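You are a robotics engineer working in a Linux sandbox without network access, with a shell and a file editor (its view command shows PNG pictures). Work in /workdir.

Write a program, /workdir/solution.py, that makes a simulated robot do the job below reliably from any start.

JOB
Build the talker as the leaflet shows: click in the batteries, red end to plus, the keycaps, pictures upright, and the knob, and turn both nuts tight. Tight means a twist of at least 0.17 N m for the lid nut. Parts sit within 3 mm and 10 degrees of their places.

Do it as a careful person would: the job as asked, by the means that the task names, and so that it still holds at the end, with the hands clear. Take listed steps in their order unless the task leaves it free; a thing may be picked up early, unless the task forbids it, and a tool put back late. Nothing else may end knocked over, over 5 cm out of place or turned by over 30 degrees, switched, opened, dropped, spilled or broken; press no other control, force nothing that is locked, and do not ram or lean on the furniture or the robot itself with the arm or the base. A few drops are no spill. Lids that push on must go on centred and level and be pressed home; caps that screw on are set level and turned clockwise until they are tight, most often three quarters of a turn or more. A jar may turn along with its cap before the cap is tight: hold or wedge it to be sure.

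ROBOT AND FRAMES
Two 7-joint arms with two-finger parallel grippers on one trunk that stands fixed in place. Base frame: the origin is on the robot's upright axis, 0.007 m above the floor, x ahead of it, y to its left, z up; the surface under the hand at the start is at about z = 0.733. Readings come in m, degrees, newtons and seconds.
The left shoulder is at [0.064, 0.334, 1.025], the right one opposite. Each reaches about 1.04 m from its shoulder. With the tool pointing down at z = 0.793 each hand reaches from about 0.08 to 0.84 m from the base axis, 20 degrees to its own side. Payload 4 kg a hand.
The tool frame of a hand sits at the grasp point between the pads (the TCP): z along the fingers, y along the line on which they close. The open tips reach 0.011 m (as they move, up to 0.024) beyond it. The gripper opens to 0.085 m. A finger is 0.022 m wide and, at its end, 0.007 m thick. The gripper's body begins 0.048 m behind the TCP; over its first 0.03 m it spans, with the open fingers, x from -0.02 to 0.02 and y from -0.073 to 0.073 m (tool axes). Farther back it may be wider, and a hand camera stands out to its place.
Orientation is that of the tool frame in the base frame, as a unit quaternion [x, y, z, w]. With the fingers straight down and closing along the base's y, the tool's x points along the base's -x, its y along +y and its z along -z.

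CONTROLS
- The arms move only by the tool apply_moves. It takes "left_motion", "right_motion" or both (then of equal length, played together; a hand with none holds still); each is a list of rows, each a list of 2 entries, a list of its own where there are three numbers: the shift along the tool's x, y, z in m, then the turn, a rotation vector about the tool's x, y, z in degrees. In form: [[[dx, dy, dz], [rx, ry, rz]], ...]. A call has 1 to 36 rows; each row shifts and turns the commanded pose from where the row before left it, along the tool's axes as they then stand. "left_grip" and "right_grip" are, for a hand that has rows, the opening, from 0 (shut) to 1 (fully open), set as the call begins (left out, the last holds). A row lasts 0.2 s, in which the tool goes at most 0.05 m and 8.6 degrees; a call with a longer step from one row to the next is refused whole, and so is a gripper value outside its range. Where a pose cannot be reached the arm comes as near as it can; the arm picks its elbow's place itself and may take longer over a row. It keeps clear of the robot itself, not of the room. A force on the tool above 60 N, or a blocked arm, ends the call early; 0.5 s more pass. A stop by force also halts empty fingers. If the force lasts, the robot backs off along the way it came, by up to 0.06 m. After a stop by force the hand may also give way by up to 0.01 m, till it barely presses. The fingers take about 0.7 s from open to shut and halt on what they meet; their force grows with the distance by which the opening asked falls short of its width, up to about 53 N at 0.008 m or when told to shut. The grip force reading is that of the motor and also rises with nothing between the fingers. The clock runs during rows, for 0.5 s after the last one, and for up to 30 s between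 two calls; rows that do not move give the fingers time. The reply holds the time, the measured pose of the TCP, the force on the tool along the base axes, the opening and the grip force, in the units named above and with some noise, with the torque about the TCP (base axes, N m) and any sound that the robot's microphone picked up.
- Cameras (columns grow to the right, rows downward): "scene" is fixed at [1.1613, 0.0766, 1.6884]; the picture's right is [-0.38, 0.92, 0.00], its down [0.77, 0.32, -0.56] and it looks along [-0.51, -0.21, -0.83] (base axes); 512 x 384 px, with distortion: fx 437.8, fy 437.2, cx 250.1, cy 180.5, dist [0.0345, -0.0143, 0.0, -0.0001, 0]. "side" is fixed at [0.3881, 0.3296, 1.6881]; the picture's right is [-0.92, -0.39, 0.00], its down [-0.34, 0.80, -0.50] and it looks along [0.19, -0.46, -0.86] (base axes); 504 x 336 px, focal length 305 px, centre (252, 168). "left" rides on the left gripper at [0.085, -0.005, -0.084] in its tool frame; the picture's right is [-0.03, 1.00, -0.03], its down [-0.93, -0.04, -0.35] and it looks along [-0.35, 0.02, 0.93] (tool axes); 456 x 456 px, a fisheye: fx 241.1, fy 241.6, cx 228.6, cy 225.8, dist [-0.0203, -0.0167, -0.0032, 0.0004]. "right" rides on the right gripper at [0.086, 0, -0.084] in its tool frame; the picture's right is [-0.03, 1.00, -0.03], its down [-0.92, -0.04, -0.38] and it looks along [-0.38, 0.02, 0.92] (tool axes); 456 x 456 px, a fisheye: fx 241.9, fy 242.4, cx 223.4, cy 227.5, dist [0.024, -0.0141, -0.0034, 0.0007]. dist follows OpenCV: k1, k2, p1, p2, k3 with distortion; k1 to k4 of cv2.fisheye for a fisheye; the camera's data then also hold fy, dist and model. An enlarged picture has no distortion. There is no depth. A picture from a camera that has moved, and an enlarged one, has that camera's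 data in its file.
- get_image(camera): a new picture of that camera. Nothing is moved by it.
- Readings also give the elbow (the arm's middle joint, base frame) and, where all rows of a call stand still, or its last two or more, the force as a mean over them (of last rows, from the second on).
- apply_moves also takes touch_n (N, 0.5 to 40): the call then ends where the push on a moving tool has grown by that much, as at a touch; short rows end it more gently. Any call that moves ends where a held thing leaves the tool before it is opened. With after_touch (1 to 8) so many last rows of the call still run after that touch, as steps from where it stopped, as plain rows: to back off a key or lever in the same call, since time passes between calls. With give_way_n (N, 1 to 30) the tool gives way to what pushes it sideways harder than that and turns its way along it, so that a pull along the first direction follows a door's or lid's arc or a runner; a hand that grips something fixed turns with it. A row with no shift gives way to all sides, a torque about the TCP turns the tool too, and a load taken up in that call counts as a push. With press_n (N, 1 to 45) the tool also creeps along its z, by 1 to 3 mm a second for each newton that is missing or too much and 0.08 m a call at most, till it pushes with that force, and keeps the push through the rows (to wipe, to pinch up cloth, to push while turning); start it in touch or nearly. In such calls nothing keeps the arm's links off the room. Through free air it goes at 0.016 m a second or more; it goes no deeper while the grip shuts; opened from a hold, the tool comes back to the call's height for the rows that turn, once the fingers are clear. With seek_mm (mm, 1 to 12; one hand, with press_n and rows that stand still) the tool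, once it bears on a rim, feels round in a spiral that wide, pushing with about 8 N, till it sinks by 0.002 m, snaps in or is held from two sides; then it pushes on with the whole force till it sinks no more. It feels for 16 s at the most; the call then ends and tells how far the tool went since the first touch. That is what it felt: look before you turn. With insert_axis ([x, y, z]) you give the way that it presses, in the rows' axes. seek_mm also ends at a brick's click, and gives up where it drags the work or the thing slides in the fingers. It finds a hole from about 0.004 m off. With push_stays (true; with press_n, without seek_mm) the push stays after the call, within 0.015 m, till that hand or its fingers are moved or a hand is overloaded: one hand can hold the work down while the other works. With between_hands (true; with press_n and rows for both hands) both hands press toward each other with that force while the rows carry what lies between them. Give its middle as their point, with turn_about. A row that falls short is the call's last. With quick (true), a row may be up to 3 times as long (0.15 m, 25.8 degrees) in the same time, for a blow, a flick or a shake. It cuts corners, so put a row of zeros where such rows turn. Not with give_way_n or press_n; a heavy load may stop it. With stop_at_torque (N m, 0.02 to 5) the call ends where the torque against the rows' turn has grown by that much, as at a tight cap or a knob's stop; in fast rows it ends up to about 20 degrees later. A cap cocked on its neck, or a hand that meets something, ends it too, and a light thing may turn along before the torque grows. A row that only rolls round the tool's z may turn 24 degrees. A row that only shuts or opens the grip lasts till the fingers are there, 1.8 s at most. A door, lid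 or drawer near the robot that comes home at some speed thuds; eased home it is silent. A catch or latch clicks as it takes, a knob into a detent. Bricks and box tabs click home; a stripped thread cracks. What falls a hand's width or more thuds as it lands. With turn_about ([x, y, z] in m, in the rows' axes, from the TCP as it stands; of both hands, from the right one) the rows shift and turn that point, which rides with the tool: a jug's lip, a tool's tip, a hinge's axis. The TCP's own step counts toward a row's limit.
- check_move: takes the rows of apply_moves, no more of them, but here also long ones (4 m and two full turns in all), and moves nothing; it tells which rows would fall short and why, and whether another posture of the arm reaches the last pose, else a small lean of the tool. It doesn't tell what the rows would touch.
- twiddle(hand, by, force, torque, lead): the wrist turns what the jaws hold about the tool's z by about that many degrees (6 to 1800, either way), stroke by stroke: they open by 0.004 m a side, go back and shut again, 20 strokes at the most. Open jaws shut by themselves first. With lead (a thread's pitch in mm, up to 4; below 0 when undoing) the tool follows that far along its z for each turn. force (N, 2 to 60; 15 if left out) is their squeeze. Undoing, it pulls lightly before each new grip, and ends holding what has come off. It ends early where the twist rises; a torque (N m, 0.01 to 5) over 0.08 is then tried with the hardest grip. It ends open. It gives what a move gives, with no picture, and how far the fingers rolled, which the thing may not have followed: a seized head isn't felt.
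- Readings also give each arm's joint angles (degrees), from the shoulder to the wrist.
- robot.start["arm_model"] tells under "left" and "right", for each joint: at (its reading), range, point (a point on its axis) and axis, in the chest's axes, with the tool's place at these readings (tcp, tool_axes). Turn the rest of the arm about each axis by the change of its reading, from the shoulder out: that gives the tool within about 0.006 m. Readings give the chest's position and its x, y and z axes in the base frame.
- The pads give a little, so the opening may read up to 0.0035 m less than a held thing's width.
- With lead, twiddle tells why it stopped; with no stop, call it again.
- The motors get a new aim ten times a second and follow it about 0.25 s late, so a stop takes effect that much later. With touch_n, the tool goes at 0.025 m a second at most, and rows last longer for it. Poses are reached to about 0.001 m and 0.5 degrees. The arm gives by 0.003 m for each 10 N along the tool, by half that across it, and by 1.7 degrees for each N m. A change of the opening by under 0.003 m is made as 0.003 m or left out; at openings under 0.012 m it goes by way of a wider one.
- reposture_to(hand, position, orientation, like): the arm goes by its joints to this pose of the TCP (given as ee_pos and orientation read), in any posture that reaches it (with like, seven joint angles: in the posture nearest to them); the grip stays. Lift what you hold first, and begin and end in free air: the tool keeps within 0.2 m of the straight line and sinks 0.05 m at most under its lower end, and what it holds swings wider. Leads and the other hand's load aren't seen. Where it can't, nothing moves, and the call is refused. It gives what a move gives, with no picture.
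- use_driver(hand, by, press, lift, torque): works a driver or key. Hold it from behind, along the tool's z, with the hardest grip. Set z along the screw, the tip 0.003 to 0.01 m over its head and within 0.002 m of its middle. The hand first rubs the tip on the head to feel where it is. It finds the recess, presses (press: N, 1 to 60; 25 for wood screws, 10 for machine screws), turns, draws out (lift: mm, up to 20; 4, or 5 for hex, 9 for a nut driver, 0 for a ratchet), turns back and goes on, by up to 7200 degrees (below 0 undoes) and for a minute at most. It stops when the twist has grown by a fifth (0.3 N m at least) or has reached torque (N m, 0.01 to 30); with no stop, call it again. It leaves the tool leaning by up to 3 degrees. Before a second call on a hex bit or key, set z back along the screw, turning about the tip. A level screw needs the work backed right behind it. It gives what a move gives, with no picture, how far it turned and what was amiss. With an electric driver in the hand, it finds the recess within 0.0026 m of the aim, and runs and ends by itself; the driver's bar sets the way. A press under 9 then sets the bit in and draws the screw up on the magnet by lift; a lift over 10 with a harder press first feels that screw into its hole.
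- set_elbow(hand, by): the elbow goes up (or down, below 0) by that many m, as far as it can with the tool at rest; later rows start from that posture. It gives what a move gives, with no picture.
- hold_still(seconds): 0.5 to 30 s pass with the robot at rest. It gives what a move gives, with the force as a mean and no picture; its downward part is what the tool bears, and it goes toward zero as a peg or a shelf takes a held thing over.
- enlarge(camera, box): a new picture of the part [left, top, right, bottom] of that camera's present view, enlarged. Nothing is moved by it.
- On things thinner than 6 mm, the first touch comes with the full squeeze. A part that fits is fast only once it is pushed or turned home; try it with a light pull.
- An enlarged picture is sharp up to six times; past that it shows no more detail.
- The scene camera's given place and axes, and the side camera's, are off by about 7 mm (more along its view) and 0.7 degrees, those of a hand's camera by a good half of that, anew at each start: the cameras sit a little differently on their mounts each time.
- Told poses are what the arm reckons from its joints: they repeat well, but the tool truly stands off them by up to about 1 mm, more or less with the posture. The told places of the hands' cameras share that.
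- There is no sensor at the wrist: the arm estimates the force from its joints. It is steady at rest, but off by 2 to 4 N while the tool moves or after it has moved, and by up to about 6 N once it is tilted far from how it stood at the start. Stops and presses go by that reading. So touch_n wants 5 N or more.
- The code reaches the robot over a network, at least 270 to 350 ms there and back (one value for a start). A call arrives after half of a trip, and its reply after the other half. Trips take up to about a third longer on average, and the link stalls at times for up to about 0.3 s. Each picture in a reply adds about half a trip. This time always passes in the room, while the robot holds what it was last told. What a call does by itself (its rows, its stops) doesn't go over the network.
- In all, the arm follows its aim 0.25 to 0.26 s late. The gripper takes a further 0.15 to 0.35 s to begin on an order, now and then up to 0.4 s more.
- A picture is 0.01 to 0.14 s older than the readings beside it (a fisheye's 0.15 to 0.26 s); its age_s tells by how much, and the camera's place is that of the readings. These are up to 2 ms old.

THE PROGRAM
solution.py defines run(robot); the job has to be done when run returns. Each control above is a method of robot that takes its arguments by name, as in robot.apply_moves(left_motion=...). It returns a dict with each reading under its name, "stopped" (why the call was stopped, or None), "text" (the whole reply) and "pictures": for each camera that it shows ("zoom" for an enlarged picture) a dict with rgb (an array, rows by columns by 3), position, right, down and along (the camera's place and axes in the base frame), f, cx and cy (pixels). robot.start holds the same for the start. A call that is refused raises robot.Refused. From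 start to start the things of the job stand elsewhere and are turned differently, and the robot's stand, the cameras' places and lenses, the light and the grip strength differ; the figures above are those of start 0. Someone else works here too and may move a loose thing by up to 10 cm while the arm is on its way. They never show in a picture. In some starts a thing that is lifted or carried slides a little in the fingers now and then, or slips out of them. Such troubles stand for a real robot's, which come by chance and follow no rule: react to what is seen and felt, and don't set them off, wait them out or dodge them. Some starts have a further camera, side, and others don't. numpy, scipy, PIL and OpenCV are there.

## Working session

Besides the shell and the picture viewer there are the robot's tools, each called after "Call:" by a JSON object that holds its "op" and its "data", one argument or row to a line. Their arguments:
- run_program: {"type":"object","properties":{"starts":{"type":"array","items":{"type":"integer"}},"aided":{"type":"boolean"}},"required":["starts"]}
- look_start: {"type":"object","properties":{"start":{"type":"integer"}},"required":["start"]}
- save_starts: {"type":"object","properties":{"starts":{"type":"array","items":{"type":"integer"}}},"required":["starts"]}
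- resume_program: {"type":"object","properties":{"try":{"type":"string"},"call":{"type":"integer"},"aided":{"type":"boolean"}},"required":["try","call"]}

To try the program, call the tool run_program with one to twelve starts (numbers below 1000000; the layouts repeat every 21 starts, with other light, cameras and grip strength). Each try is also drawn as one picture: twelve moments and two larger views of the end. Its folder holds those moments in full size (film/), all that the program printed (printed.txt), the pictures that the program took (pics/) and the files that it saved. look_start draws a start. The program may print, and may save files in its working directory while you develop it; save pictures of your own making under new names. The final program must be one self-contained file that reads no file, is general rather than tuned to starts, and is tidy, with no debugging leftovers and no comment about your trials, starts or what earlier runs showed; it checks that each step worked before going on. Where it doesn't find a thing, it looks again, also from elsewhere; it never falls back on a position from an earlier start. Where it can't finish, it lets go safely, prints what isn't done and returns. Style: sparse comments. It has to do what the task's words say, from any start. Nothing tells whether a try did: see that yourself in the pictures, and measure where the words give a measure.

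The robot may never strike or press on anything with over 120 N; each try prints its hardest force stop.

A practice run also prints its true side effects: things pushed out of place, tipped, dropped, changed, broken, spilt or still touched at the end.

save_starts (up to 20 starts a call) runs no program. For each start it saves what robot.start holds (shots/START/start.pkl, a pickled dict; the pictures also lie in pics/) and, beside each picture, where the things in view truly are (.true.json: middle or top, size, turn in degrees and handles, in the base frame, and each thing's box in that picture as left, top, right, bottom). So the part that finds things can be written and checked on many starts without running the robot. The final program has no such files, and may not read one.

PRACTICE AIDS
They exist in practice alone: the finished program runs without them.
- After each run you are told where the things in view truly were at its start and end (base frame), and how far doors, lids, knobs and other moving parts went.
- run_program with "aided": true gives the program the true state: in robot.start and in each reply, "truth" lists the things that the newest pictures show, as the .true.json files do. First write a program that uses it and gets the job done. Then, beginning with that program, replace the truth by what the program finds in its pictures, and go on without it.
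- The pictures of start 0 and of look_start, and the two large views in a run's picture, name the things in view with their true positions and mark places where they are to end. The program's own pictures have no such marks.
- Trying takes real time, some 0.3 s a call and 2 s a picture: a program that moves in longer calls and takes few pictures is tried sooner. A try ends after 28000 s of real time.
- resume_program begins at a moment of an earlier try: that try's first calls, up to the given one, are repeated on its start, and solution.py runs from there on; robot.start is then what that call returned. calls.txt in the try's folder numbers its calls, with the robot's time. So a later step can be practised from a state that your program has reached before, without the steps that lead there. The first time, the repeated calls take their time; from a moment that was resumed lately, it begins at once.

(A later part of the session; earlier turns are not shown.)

View /tmp/m.png

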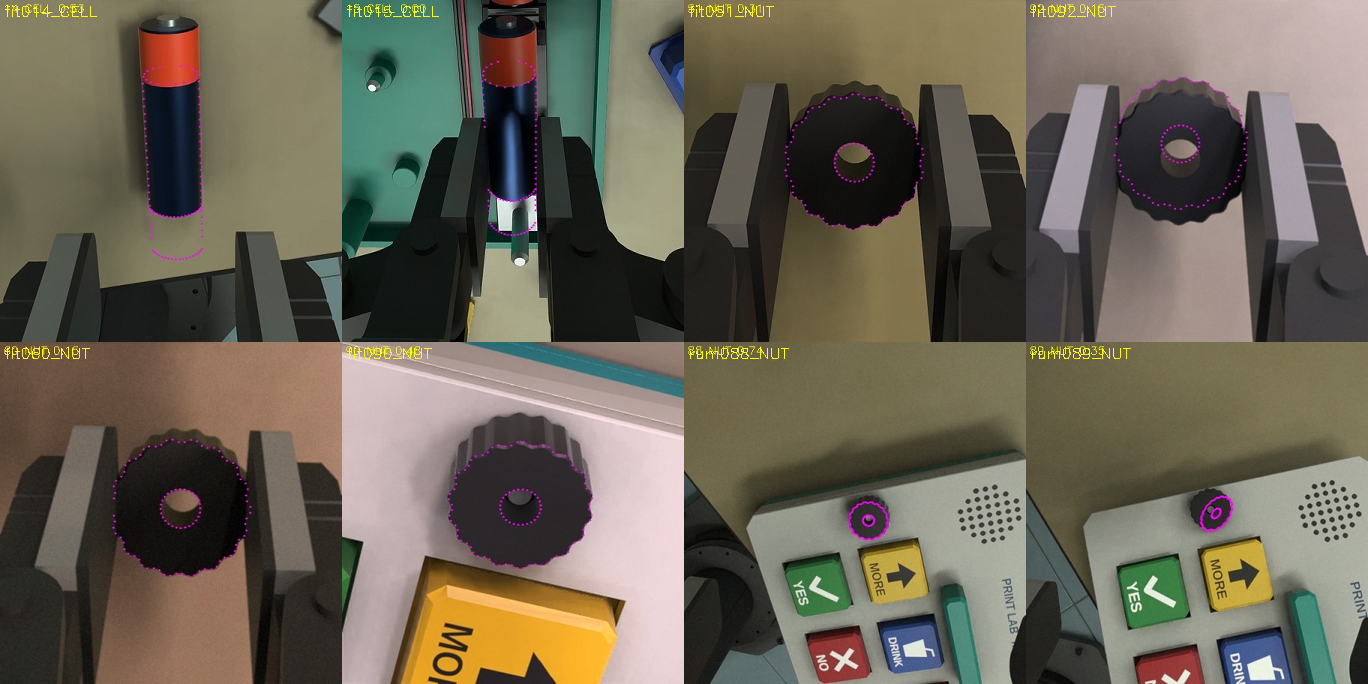

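```bash
cd /workdir && ls src dev && cat build.py && cat src/10_geometry.py src/20_shapes.py src/30_vision.py
```

```text
dev:
cal.py
cal2.py
case0.pkl
case1.pkl
case2.pkl
dbg.py
drop.py
ed.py
fix.pkl
fix0.py
gs.py
icons.pkl
lg.sh
load.py
m1.py
m2.py
m3.py
m4.py
m5.py
m6.py
m7.py
maps.py
maps2.py
meas.py
mkresume.py
nt.py
p1.py
pr.py
rs.py
skip.py
sm.sh
src_v0
src_v1
src_v2
t1.py
t2.py
t3.py
t3b.py
t4.py
t5.py
t6.py
t7.py
t8.py
t9.py
wrap.py
x1.py
x10.py
x11.py
x12.py
x2.py
x3.py
x4.py
x5.py
x6.py
x7.py
x8.py
x9.py

src:
10_geometry.py
20_shapes.py
30_vision.py
40_arm.py
50_parts.py
60_bench.py
70_plan.py
80_job.py
import glob,sys
fs=sorted(glob.glob('/workdir/src/*.py'))+['/workdir/dev/'+f for f in sys.argv[1:]]
s='\n\n'.join(open(f).read().rstrip()+'\n' for f in fs)
compile(s,'solution.py','exec')
open('/workdir/solution.py','w').write(s);print(len(s.splitlines()),'lines')
"""Builds the talker. Lengths are in mm, angles in degrees, poses are 4x4 matrices."""
import contextlib
import functools
import itertools
from collections import namedtuple

import cv2
import numpy as np
from numpy.linalg import inv, norm
from scipy import ndimage
from scipy.spatial import ConvexHull, KDTree
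from scipy.spatial.transform import Rotation


class Trouble(Exception):
    """A step did not work."""


# ---------------------------------------------------------------- geometry

UP = np.array([0.0, 0.0, 1.0])
FLIP = np.diag([1.0, -1.0, -1.0, 1.0])


def frame(place=(0, 0, 0), axes=None):
    pose = np.eye(4)
    pose[:3, 3] = place
    if axes is not None:
        pose[:3, :3] = axes
    return pose


def flat(x=0.0, y=0.0, z=0.0, yaw=0.0):
    c, s = np.cos(np.radians(yaw)), np.sin(np.radians(yaw))
    return np.array([[c, -s, 0, x], [s, c, 0, y], [0, 0, 1, z], [0, 0, 0, 1]])


def turned(x=0.0, y=0.0, z=0.0):
    return frame(axes=cv2.Rodrigues(np.radians([x, y, z]))[0])


def nudge(six):
    return frame(six[:3]) @ turned(*six[3:])


def six_of(pose):
    return np.r_[pose[:3, 3], Rotation.from_matrix(pose[:3, :3]).as_rotvec(degrees=True)]


def moved(pose, points):
    return np.asarray(points, float) @ pose[:3, :3].T + pose[:3, 3]


def raised(pose, height):
    return flat(z=height) @ pose


def wrap(angle, period=360):
    return (angle + period / 2) % period - period / 2


def bearing(vector):
    return np.degrees(np.arctan2(vector[1], vector[0]))


def yaw_of(pose):
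    return bearing(pose[:3, 0])


def tilt_of(pose):
    return np.degrees(np.arccos(np.clip(pose[2, 2], -1, 1)))


def levelled(pose, height):
    return flat(*pose[:2, 3], height, yaw_of(pose))


def apart(a, b):
    return norm(a[:2, 3] - b[:2, 3])


def unit(vectors):
    return vectors / (norm(vectors, axis=-1, keepdims=True) + 1e-12)


def block(x, y, width, depth, bottom, top):
    return np.array([[x - width / 2, y - depth / 2, bottom], [x + width / 2, y + depth / 2, top]])


def corners(box):
    return np.array(list(itertools.product(*box.T)))


def bounds_of(boxes):
    return np.array([np.min(boxes, (0, 1)), np.max(boxes, (0, 1))])


def grown(boxes, margin):
    return [box + np.outer((-1, 1), np.broadcast_to(margin, 3)) for box in boxes]


def lattice(low, high, gap):
    ticks = [np.linspace(a, b, int(np.ceil((b - a) / gap)) + 1) for a, b in zip(low, high)]
    return np.stack(np.meshgrid(*ticks), -1).reshape(-1, len(ticks))


def crossing(points, ray, box):
    """Where rays from the points enter and leave a box, in lengths of the ray."""
    a, b = (box[:, None] - points) / (ray + 1e-9)
    return np.minimum(a, b).max(1), np.maximum(a, b).min(1)


def meeting(eyes, points):
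    """Where lines of sight come closest to one another, and by how much they miss that place."""
    across = [np.eye(3) - np.outer(ray, ray) for ray in unit(np.subtract(points, eyes))]
    place = np.linalg.solve(sum(across), sum(map(np.dot, across, eyes)))
    return place, norm(across[0] @ (place - eyes[0]))


def hidden(points, eye, boxes):
    """Tells for each point whether a box lies between it and the eye."""
    out = np.zeros(len(points), bool)
    for box in boxes:
        enter, leave = crossing(points, eye - points, box)
        out |= np.maximum(enter, 0.003) < np.minimum(leave, 1)
    return out


def overlap(pose, boxes, tops):
    """By how much boxes at that pose would have to rise to clear the tops of things."""
    local, depth = moved(inv(pose), tops), -np.inf
    enter, leave = crossing(local, -pose[2, :3], bounds_of(boxes))
    local = local[enter < leave]
    for box in boxes:
        enter, leave = crossing(local, -pose[2, :3], box)
        depth = leave[enter < leave].max(initial=depth)
    return depth


class Area:
    """The convex outline of points as seen from above, with a margin round it."""

    def __init__(self, points, margin=0.0):
        ring = [margin * flat(yaw=angle)[:2, 0] for angle in range(0, 360, 20)]
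        self.sides = ConvexHull((points[:, None, :2] + ring).reshape(-1, 2)).equations

    def depth(self, points):
        return -(points[..., :2] @ self.sides[:, :2].T + self.sides[:, 2]).max(-1)
# ---------------------------------------------------------------- shapes of the parts
# An edge sample is a place, a tangent and a shade: +1 where the side to the
# tangent's left is the brighter one, -1 where it is the darker, 0 where unknown.

def line(a, b, z, gap, shade=0):
    a, b = np.array([*a, z], float), np.array([*b, z], float)
    count = max(1, int(norm(b - a) / gap))
    share = (np.arange(count)[:, None] + 0.8) / (count + 0.6)
    return np.c_[a + share * (b - a), np.tile([*unit(b - a), shade], (count, 1))]


def polygon(points, z, gap, shade=0):
    sides = zip(points, np.roll(points, -1, 0))
    return np.vstack([line(a, b, z, gap, shade) for a, b in sides])


def oblong(x, y, width, depth, z, gap, shade=0, corner=0.0):
    points = np.array([(-1, -1), (1, -1), (1, 1), (-1, 1)]) * (width / 2, depth / 2) + (x, y)
    sides = [(a, b, corner * unit(b - a)) for a, b in zip(points, np.roll(points, -1, 0))]
    return np.vstack([line(a + cut, b - cut, z, gap, shade) for a, b, cut in sides])


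def octagon(width, depth, cut, z, gap):
    x, y = width / 2, depth / 2
    half = np.array([(x - cut, -y), (x, cut - y), (x, y - cut), (x - cut, y)])
    return polygon([*half, *-half], z, gap)


def circle(x, y, size, z, count, shade=0, flutes=0, swell=0.0):
    angle = (np.arange(count) + 0.5) * 2 * np.pi / count
    out = np.c_[np.cos(angle), np.sin(angle), 0 * angle]
    radius = (size / 2 + swell * np.cos(flutes * angle))[:, None]
    slope = (-swell * flutes * np.sin(flutes * angle))[:, None]
    tangent = unit(radius * np.cross(UP, out) + slope * out)
    return np.c_[radius * out + (x, y, z), tangent, np.full(count, shade)]


def drum(x, y, size, bottom, top):
    return [block(x, y, size * a, size * b, bottom, top)
            for a, b in ((0.92, 0.38), (0.71, 0.71), (0.38, 0.92))]


def walls(width, depth, thickness, top):
    return [wall for side in (-1, 1) for wall in (
        block(side * (width - thickness) / 2, 0, thickness, depth, 0, top),
        block(0, side * (depth - thickness) / 2, width, thickness, 0, top))]


class Shape:
    """Edges to look for; marks are those that tell the part and its turn at a glance."""

    def __init__(self, size, face, marks, edges, solids, period=360):
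        self.size, self.face, self.solids, self.period = size, face, solids, period
        self.round, self.big = period < 90, size[0] > 100
        self.radius = size[0] / 2 if self.round else np.hypot(*size) / 2
        self.footprint = corners(block(0, 0, *size, 0, 0))[::2]
        self.marks, self.edges = np.vstack(marks), np.vstack([*marks, *edges])
        self.tops = np.vstack([lattice((*low[:2], high[2]), high, 6) for low, high in solids])
        self.bounds = bounds_of(solids)
        self.rest = -self.bounds[0, 2]
        self.stride = 4.0 if self.big else self.radius / 16 + 0.1
        self.turns = [0] if self.round else np.arange(0, 360, 4 if self.big else 9)

    def middle(self, pose):
        return moved(pose, self.face * UP)

    def seen_from(self, eye, coarse=False):
        edges = self.marks if coarse else self.edges
        return edges[~hidden(edges[:, :3], eye, self.solids)]

    def joined(self, other, pose):
        """This shape with another one built into it."""
        def placed(edges):
            edges = edges[:0] if other.round else edges
            return np.c_[moved(pose, edges[:, :3]), edges[:, 3:6] @ pose[:3, :3].T, edges[:, 6]]

        thin = slice(None, None, 1 if other.big else 5)
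        return Shape(self.size, pose[2, 3] + other.face if other.big else self.face,
                     [self.marks, placed(other.marks[thin])],
                     [self.edges[len(self.marks):], placed(other.edges[len(other.marks):][thin])],
                     self.solids + [box + pose[:3, 3] for box in other.solids])


class Cell(Shape):
    """A battery along x, red end ahead; its outline depends on the point of view."""

    def __init__(self):
        super().__init__((50.5, 14.2), 0.0, [np.zeros((0, 7))], [],
                         [block(0, 0, 49.7, 14.2, -3, 3), block(0, 0, 49.7, 7, -7.1, 7.1)])

    def seen_from(self, eye, coarse=False):
        middle = np.arctan2(eye[2], eye[1])
        half = np.arccos(self.rest / max(np.hypot(eye[1], eye[2]), 8))
        rows = []
        for angle in (middle - half, middle + half):
            y, z = 6.73 * np.cos(angle), 6.73 * np.sin(angle)
            rows += [(x, y, z, 1, 0, 0, 0) for x in np.arange(-23, 23, 2.0)]
        arcs = [(10.35, 7.1, 0.75, 1), (23.0, 7.1, 0.75, 0)]
        arcs.append((-24.85, 6.45, 1.8, 0) if eye[0] < -45 else (-24.5, 7.1, 0.75, 0))
        if eye[0] > 45:
            arcs.append((24.85, 2.6, 1.9, 0))
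        for x, radius, span, shade in arcs:
            for angle in middle + np.linspace(-span, span, 18) * half:
                c, s = np.cos(angle), np.sin(angle)
                rows.append((x, radius * c, radius * s, 0, -s, c, shade))
        return np.array(rows)


# Each key: its switch on the board, the shade of its picture, the picture's outline.
KEYS = {
    'more': ((-54, 25), -1, [(0, 13.2), (-9.1, 3.6), (-3.15, 3.6), (-3.15, -4.85), (3.15, -4.85),
                             (3.15, 3.6), (9.1, 3.6)]),
    'drink': ((0, 25), 1, [(7.2, 13.5), (1.8, 13.2), (-0.1, 8.5), (-6.8, 8.5), (-4.4, -5.25),
                           (4.4, -5.25), (6.8, 8.5), (1.4, 8.5), (2.9, 11.9), (7.2, 12.2)]),
    'eat': ((54, 25), -1, [(8.7, 12.2), (7.4, 13.4), (-0.9, 5.2), (-0.2, 4.8), (-10.05, 4.8),
                           (-9.4, 1.1), (-7.2, -2.05), (-3.9, -4.15), (0, -4.9), (3.9, -4.15),
                           (7.2, -2.05), (9.4, 1.1), (10.05, 4.8), (1.3, 4.8)]),
    'yes': ((-54, -25), 1, [(10.6, 10.05), (7.8, 12.4), (-2.45, -0.05), (-7.3, 4.9), (-9.9, 2.35),
                            (-3.6, -4.1), (-1.0, -4.1)]),
    'no': ((0, -25), 1, [(-5.95, 12.45), (-8.45, 9.9), (-2.55, 4), (-8.45, -1.9), (-5.95, -4.45),
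                         (0, 1.4), (5.95, -4.45), (8.45, -1.9), (2.55, 4), (8.45, 9.9),
                         (5.95, 12.45), (0, 6.6)]),
    'help': ((54, -25), -1, [(-2.85, 13.55), (-1.35, 0.8), (1.35, 0.8), (2.85, 13.55)]),
}
SWITCHES = [key[0] for key in KEYS.values()]
BOARD_Y = -30.0
WINDOWS = [(x, y + BOARD_Y) for x, y in SWITCHES]
SLOTS = [(-26.7, 58.0), (29.2, 58.0)]
STUDS = [(-94.0, -12.0), (94.0, -12.0)]
RING, SHAFT = (-78.8, 58.0), (80.0, 58.0)


def keycap_shape(name):
    _, shade, picture = KEYS[name]
    marks = [polygon(1.007 * np.array(picture), 16, 0.7, shade),
             oblong(0, 0, 36.1, 36.1, 14.25, 3, corner=3.5)]
    if name == 'help':
        marks.append(circle(0, -3.25, 4.8, 16, 20, shade))
    edges = [oblong(0, 0, 33.1, 33.1, 15.9, 2.5, corner=2.5),
             oblong(0, 0, 41.1, 41.1, 1.45, 2.5, corner=2.5)]
    solids = [block(0, 0, size, size, 0, top) for size, top in ((40.8, 1.3), (35.8, 14.2), (33, 15.8))]
    return Shape((41, 41), 16, marks, edges, solids)


def case_shape():
    arm, bar = 3.85, 1.25
    plus = np.array([(arm, -bar), (arm, bar), (bar, bar), (bar, arm), (-bar, arm), (-bar, bar),
                     (-arm, bar), (-arm, -bar), (-bar, -bar), (-bar, -arm), (bar, -arm), (bar, -bar)])
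    marks = [octagon(215.8, 179.8, 7.05, 13, 5), oblong(0, 0, 208.5, 172.5, 13, 6, corner=8),
             oblong(0, 0, 208.5, 172.5, 6.25, 6, corner=8),
             circle(*RING, 28.9, 12.6, 20), oblong(*SHAFT, 17.6, 17.6, 21.8, 2, corner=1),
             oblong(1.1, 58, 111.2, 21.6, 10.35, 4, -1, corner=1)]
    edges = [circle(x, y, 9.3, 11.6, 10) for x in (-72, 72) for y in (12, -72)]
    for x, y in SLOTS:
        edges += [oblong(x - 18.65, y, 7.7, 2.5, 10.35, 1.2, 1),
                  polygon(plus + (x + 18.65, y), 10.35, 2)]
    edges.append(circle(*SHAFT, 3.5, 43, 10))
    solids = [block(0, 0, 208, 172, 0, 6.1), *walls(215.6, 179.6, 3.4, 12.8), *drum(*RING, 28.6, 0, 12.4),
              block(*SHAFT, 17.6, 17.6, 0, 21.6), block(*SHAFT, 6, 6, 0, 42.8),
              block(1.1, 58, 111, 21.4, 0, 10.2), block(-27, -30, 5, 5, 0, 19), block(27, 8, 5, 5, 0, 19)]
    for stud in STUDS:
        edges += [circle(*stud, 11.9, 27.5, 16), circle(*stud, 4.05, 40.2, 10)]
        solids += [block(*stud, 11, 11, 0, 27.3), block(*stud, 6, 6, 0, 40)]
    solids += [block(x, 58, width, 20, 0, 21) for x, width in ((-54, 3), (1.2, 5), (56.5, 3))]
    return Shape((216, 180), 13, marks, edges, solids)


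def board_shape():
    marks = [oblong(0, 0, 160, 100, 2, 8, corner=4), oblong(27, 0, 14, 14, 2.6, 1.5),
             circle(-27, 0, 6, 2, 14), circle(27, 38, 6, 2, 14)]
    edges, solids = [], [block(0, 0, 160, 100, 0, 1.8)]
    for x, y in SWITCHES:
        marks += [oblong(x, y, 28.1, 28.1, 2, 4, corner=4), oblong(x, y, 6.2, 6.2, 18.2, 3, 1)]
        edges.append(oblong(x, y, 15.6, 15.6, 11.8, 4, corner=1))
        solids += [block(x, y, 15.6, 15.6, 0, 11.8), block(x, y, 6.2, 6.2, 0, 18.2)]
    return Shape((160, 100), 2, marks, edges, solids)


def lid_shape():
    grille = [(i, j) for i in range(-3, 4) for j in range(-3, 4) if i * i + j * j in (0, 8, 9)]
    marks = [oblong(0, 0, 215.4, 179.5, 19.6, 8, corner=9), circle(*SHAFT, 8.3, 19.6, 16, -1),
             oblong(0, 28, 76, 14, 36.4, 3, corner=4)]
    marks += [oblong(x, y, 38.3, 38.3, 19.6, 5, corner=1) for x, y in WINDOWS]
    edges = [circle(x, y, 6.7, 19.6, 12) for x, y in STUDS]
    edges += [circle(-79 + 5.4 * i, 58 + 5.4 * j, 2.8, 19.6, 4, -1) for i, j in grille]
    bars = [(0, 52, 215, 75.4), (0, -82, 215, 15.4), (0, -30, 147, 11.5), (-27, -30, 15.5, 89),
            (27, -30, 15.5, 89), (-90.4, -30, 34.3, 89), (90.4, -30, 34.3, 89)]
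    solids = [block(*bar, 15, 19.4) for bar in bars]
    solids += [*walls(215.2, 179.3, 3, 19.4), block(0, 28, 75.6, 13.6, 19, 36.6)]
    return Shape((216, 180), 19.6, marks, edges, solids)


CASE, BOARD, LID, CELL = case_shape(), board_shape(), lid_shape(), Cell()
KEYCAPS = {name: keycap_shape(name) for name in KEYS}
SPEAKER = Shape((38, 38), 21, [circle(0, 0, 33.85, 21, 60, -1), circle(0, 0, 38, 20.3, 30)], [],
                drum(0, 0, 38, 0, 20.2), period=0)
NUT = Shape((24, 24), 12, [circle(0, 0, 22.85, 11.9, 72, 0, 18, 0.35), circle(0, 0, 6.6, 12, 28, -1)], [],
            drum(0, 0, 24, 0, 11.7), period=20)
KNOB = Shape((26, 26), 17, [circle(0, 0, 23.7, 17, 72, 0, 12, 0.45),
                            circle(0, 0, 25.0, 16.3, 72, 0, 12, 0.45)], [],
             drum(0, 0, 26, 0, 16.2), period=30)
# ---------------------------------------------------------------- fitting shapes to pictures

FOUND, CONFIRMED = 0.6, 0.45  # shares of a shape's edges that have to fit
SEATED = (5, 5, 0.02, 0.02, 0.02, 10)
LYING = (5, 5, 1.0, 0.02, 0.02, 10)
LOOSE = (5, 5, 3.0, 3, 3, 10)
ASKEW = (5, 5, 10.0, 10, 10, 10)


class View:
    """An enlarged picture with its camera; screens are (pose, boxes) that hide things in it."""

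    def __init__(self, picture, mount_error, screens=()):
        self.told = camera_pose(picture)
        self.pose = self.told @ mount_error
        self.focal = picture['f']
        self.centre = np.array([picture['cx'], picture['cy']]) - 0.5
        self.rgb = np.asarray(picture['rgb'], np.uint8)
        self.size = np.array(self.rgb.shape[1::-1])
        self.screens = list(screens)
        self.image = cv2.GaussianBlur(16 * np.sqrt(self.rgb + np.float32(10)), (0, 0), 0.9)
        self.blurred = functools.cache(lambda ratio: cv2.GaussianBlur(self.image, (0, 0), ratio / 2))
        self.grain = np.median(norm(np.diff(self.image[::4], axis=1), axis=2))

    @property
    def eye(self):
        return self.pose[:3, 3]

    def project(self, points):
        local = (points - self.eye) @ self.pose[:3, :3]
        return local[..., :2] / np.maximum(local[..., 2:], 1) * self.focal + self.centre

    def pixel_size(self, point):
        return abs((point - self.eye) @ self.pose[:3, 2]) / self.focal

    def shows(self, points):
        spots = self.project(points)
        clear = ((spots > 3) & (spots < self.size - 4)).all(1)
        for pose, boxes in self.screens:
            clear &= ~hidden(moved(inv(pose), points), moved(inv(pose), self.eye), boxes)
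        return clear

    def flatten(self, points, image):
        """Samples the image at a grid of points; also tells which of them are in clear view."""
        clear = np.zeros(self.rgb.shape[:2], np.uint8)
        clear[2:-2, 2:-2] = 1
        for pose, boxes in self.screens:
            for box in boxes:
                hull = cv2.convexHull(self.project(moved(pose, corners(box))).astype(np.int32))
                cv2.fillConvexPoly(clear, hull, 0)
        spots = self.project(points).astype(np.float32)
        return (cv2.remap(image, spots, None, cv2.INTER_LINEAR, borderMode=cv2.BORDER_REPLICATE),
                cv2.remap(clear, spots, None, cv2.INTER_NEAREST) > 0)

    def edge_field(self, plane, half, step):
        """Edge directions on a plane: two channels without their sense, two from dark to bright."""
        ticks = np.arange(-half, half + 1) * step
        x, y = np.meshgrid(ticks, ticks)
        ratio = step / self.pixel_size(plane[:3, 3])
        image = self.blurred(round(ratio)) if ratio > 1.5 else self.image
        patch, clear = self.flatten(moved(plane, np.dstack([x, y, 0 * x])), image)
        gy, gx = np.gradient(patch, axis=(0, 1))
        power = (gx * gx + gy * gy).sum(2)
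        floor = max(9 * np.median(power), 2.0 * min(ratio, 3)) + 0.15 * cv2.dilate(power, np.ones((5, 5)))
        lx, ly = gx.sum(2), gy.sum(2)
        length = np.sqrt(lx * lx + ly * ly + 3 * floor)
        field = np.array([(gx * gx - gy * gy).sum(2) / (power + floor),
                          2 * (gx * gy).sum(2) / (power + floor), lx / length, ly / length])
        return (field * clear).astype(np.float32)

    def search(self, shape, guess, reach, turns, step, coarse=True, count=1):
        """Slides and turns the shape in its own plane; gives the best scores with their poses."""
        plane = guess @ flat(z=shape.face)
        half, slide = int(1.25 * shape.radius / step) + 2, int(np.ceil(reach / step))
        field = self.edge_field(plane, half + slide, step)
        eye = moved(inv(plane), self.eye)
        best, best_turn = np.zeros((2, 2 * slide + 1, 2 * slide + 1), np.float32)
        for turn in turns:
            pose = guess @ flat(yaw=turn)
            edges = shape.seen_from(moved(inv(pose), self.eye), coarse)
            if len(edges) < 12:
                continue
            points = moved(inv(plane) @ pose, [edges[:, :3], edges[:, :3] + 0.1 * edges[:, 3:6]])
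            points = eye[:2] + (points[..., :2] - eye[:2]) * eye[2] / (eye[2] - points[..., 2:])
            tx, ty = unit(points[1] - points[0]).T
            shade = edges[:, 6]
            weights = np.c_[(ty * ty - tx * tx) * (shade == 0), -2 * tx * ty * (shade == 0),
                            -ty * shade, tx * shade]
            cells = np.clip(np.rint(points[0] / step).astype(int) + half, 0, 2 * half)
            stamp = np.zeros((4, 2 * half + 1, 2 * half + 1), np.float32)
            np.add.at(stamp, (slice(None), cells[:, 1], cells[:, 0]), weights.T / len(edges))
            scores = sum(cv2.matchTemplate(*pair, cv2.TM_CCORR) for pair in zip(field, stamp))
            best_turn[scores > best] = turn
            best = np.maximum(best, scores)
        found = []
        for _ in range(count):
            _, score, _, cell = cv2.minMaxLoc(best)
            turn = float(best_turn[cell[::-1]])
            found.append((score, guess @ flat(*(np.array(cell) - slide) * step, 0, turn)))
            cv2.circle(best, cell, half // 2, 0, -1)
        return found

    def match(self, shape, pose, reach):
        """Pairs the shape's visible edge samples with the nearest edges in the picture."""
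        edges = shape.seen_from(moved(inv(pose), self.eye))
        edges = edges[self.shows(moved(pose, edges[:, :3]))]
        if len(edges) < 12:
            return np.zeros((0, 7)), np.zeros((0, 2)), np.zeros((0, 2)), edges
        spots = self.project(moved(pose, edges[:, :3]))
        along = unit(self.project(moved(pose, edges[:, :3] + 0.1 * edges[:, 3:6])) - spots)
        across = np.c_[along[:, 1], -along[:, 0]]
        ticks = np.arange(-reach - 1, reach + 1.1, 0.5)
        probes = spots[:, None] + ticks[:, None] * across[:, None]
        lanes = [sampled(self.image, probes + side * along[:, None]) for side in (-1.5, 0, 1.5)]
        profile, askew = sum(lanes) / 3, norm(lanes[2] - lanes[0], axis=2)[:, 2:-2]
        slope = profile[:, 2:] - profile[:, :-2]
        strength = norm(slope, axis=2) * (slope.sum(2) * edges[:, 6:] >= 0)
        before, here, after = strength[:, :-2], strength[:, 1:-1], strength[:, 2:]
        least = max(1.5, 2.5 * self.grain)
        merit = np.minimum(here, 5 * least) * np.exp(-1.4 * (ticks[2:-2] / reach) ** 2)
        merit *= (here >= before) & (here > after) & (here > least) & (askew < 1.2 * here)
        found = merit.max(1) > 0
        pick = np.arange(len(edges)), merit.argmax(1)
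        bend = before[pick] - 2 * here[pick] + after[pick] - 1e-6
        offset = ticks[2:-2][pick[1]] + 0.25 * (before[pick] - after[pick]) / bend
        targets = spots + across * offset[:, None]
        return edges[found], targets[found], across[found], edges

    def refine(self, shape, guess, slack):
        """Gives the share of the visible edges that fit, and the fitted pose."""
        pivot = flat(z=shape.face)
        change = np.zeros(6)

        def pose_of(six):
            return guess @ pivot @ nudge(six) @ inv(pivot)

        for reach in (4, 2.5, 2):
            edges, targets, across, visible = self.match(shape, pose_of(change), reach)
            if len(edges) < 30:
                return 0.0, guess

            def misfit(six):
                return ((self.project(moved(pose_of(six), edges[:, :3])) - targets) * across).sum(1)

            change = robust_fit(misfit, change, slack, reach / 3)
        fitting = np.exp(-0.5 * misfit(change) ** 2)
        share, telling = fitting.sum() / len(visible), np.count_nonzero(visible[:, 6])
        if telling and not shape.big:
            share = min(share, fitting[edges[:, 6] != 0].sum() / telling + 0.15)
        return share * self.has_colours(shape, pose_of(change)), pose_of(change)

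    def has_colours(self, shape, pose):
        if shape is not CELL:
            return True
        spots = self.project(moved(pose, [[(x, y, 6) for y in (-4, 0, 4)] for x in (17, 3, -17)]))
        red = (sampled(self.image, spots) @ (1, -0.5, -0.5)).max(1)
        return red[0] > max(red[1:]) + 25

    def locate(self, shape, guess, reach, swing, slack=LYING):
        """Finds the shape within reach and swing of a guess; gives the fit's share and the pose."""
        pixel = self.pixel_size(guess[:3, 3])
        step = max(shape.radius / (80 if shape.big else 32), pixel)
        swing = min(swing, shape.period / 2)
        pose = guess
        for coarse in (True, False):
            angle = np.degrees(1.8 * step / shape.radius)
            turns = np.linspace(-swing, swing, 2 * int(np.ceil(swing / angle)) + 1)
            pose = self.search(shape, pose, reach, turns, step, coarse)[0][1]
            reach, step = 3 * step, max(step / 3, pixel)
            swing = swing if shape.round else min(swing, angle)
        return best_of(self.refine(shape, start, slack) for start in (pose, guess))

    def hunt(self, shape, height):
        """Looks all over the picture for a shape that lies at that height."""
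        leads = []
        for x, y in itertools.product((-80, 110, 300, 490), (-480, -290, -95, 95, 290, 480)):
            middle = flat(self.eye[0] + x, self.eye[1] + y, height)
            leads += self.search(shape, middle, 98, shape.turns, shape.stride, count=1 if shape.big else 2)
        leads.sort(key=lambda lead: -lead[0])
        fit = best_of(self.locate(shape, pose, 4 * shape.stride, 10) for _, pose in leads[:6])
        return fit if shape.big else best_of(self.locate(shape, fit[1] @ flat(yaw=turn), 12, 10)
                                             for turn in (0, 90, 180, 270))

    def sweep(self, shape, guess, depth, slack=LOOSE):
        """Fits of a shape whose place on the line of sight is known only to within that depth."""
        ray = self.eye - shape.middle(guess)
        return [self.locate(shape, frame(ray * z / ray[2]) @ guess, shape.radius / 16, 3, slack)
                for z in np.arange(-depth, depth + 1, 4 if shape.big else 1.6)]

    def rummage(self, shape, guess, taken):
        """Looks for a shape that may have fallen onto other things, but not at the points taken."""
        slope, turns = (6, np.arange(-28, 29, 4)) if shape.big else (18, shape.turns)
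        tilts = [turned(a * slope, b * slope) for a in range(-2, 3) for b in range(-2, 3) if abs(a * b) < 4]
        leads = [lead for spot in itertools.product((-70, 0, 70), (-70, 0, 70), (4, 26)) for tilt in tilts
                 for lead in self.search(shape, guess @ frame(spot) @ tilt, 36, turns, shape.stride)]

        def best_free(fits, count):
            free = [fit for fit in fits for middle in [shape.middle(fit[1])] if self.pixel_size(middle)
                    * norm(self.project(taken) - self.project(middle), axis=1).min(initial=9) > 4]
            return sorted(free, key=lambda fit: -fit[0])[:count] or [(0.0, guess)]

        fits = [self.locate(shape, pose, 2 * shape.stride, 8, ASKEW) for _, pose in best_free(leads, 40)]
        return best_free([fit for _, pose in best_free(fits, 3) for fit in self.sweep(shape, pose, 16, ASKEW)], 1)[0]


def best_of(fits):
    return max(fits, key=lambda fit: fit[0])


def sampled(image, spots):
    return cv2.remap(np.asarray(image, np.float32), spots.astype(np.float32), None, cv2.INTER_CUBIC,
                     borderMode=cv2.BORDER_REPLICATE).clip(0)


def camera_pose(picture):
    axes = np.array([picture['right'], picture['down'], picture['along']]).T
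    return frame(np.array(picture['position']) * 1000, Rotation.from_matrix(axes).as_matrix())


def robust_fit(misfit, start, slack, scale):
    """Gauss-Newton steps that discount outliers; slack is each unknown's expected size."""
    values, prior = np.array(start, float), 1 / np.square(np.array(slack, float))
    for _ in range(4):
        error = misfit(values)
        slopes = np.array([(misfit(values + 1e-3 * axis) - error) * 1e3
                           for axis in np.eye(len(values))])
        weighted = slopes / (1 + (error / scale) ** 2) ** 2
        values -= np.linalg.solve(weighted @ slopes.T + np.diag(prior),
                                  weighted @ error + prior * values)
    return values


def fit_mount(sightings, shape):
    """From fits of one still shape in several views: the camera's mount error and the pose."""
    matches = [(view, *view.match(shape, pose, 2)[:3]) for view, pose in sightings]
    first = sightings[0][1]
    guess = flat(*first[:3, 3], yaw_of(first))

    def misfit(values):
        errors = []
        for (view, edges, targets, across), sag in zip(matches, values[12:].reshape(-1, 3)):
            view.pose = frame(sag) @ view.told @ nudge(values[:6])
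            spots = view.project(moved(guess @ nudge(values[6:12]), edges[:, :3]))
            errors.append(((spots - targets) * across).sum(1))
        return np.concatenate(errors)

    slack = [4, 4, 9, 0.5, 0.5, 0.5, 20, 20, 20, 0.05, 0.05, 5] + [0.25] * 3 * len(matches)
    values = np.zeros(len(slack))
    for scale in (100, 3, 0.7):
        values = robust_fit(misfit, values, slack, scale)
    return nudge(values[:6]), guess @ nudge(values[6:12]), abs(values[12:]).max()
```

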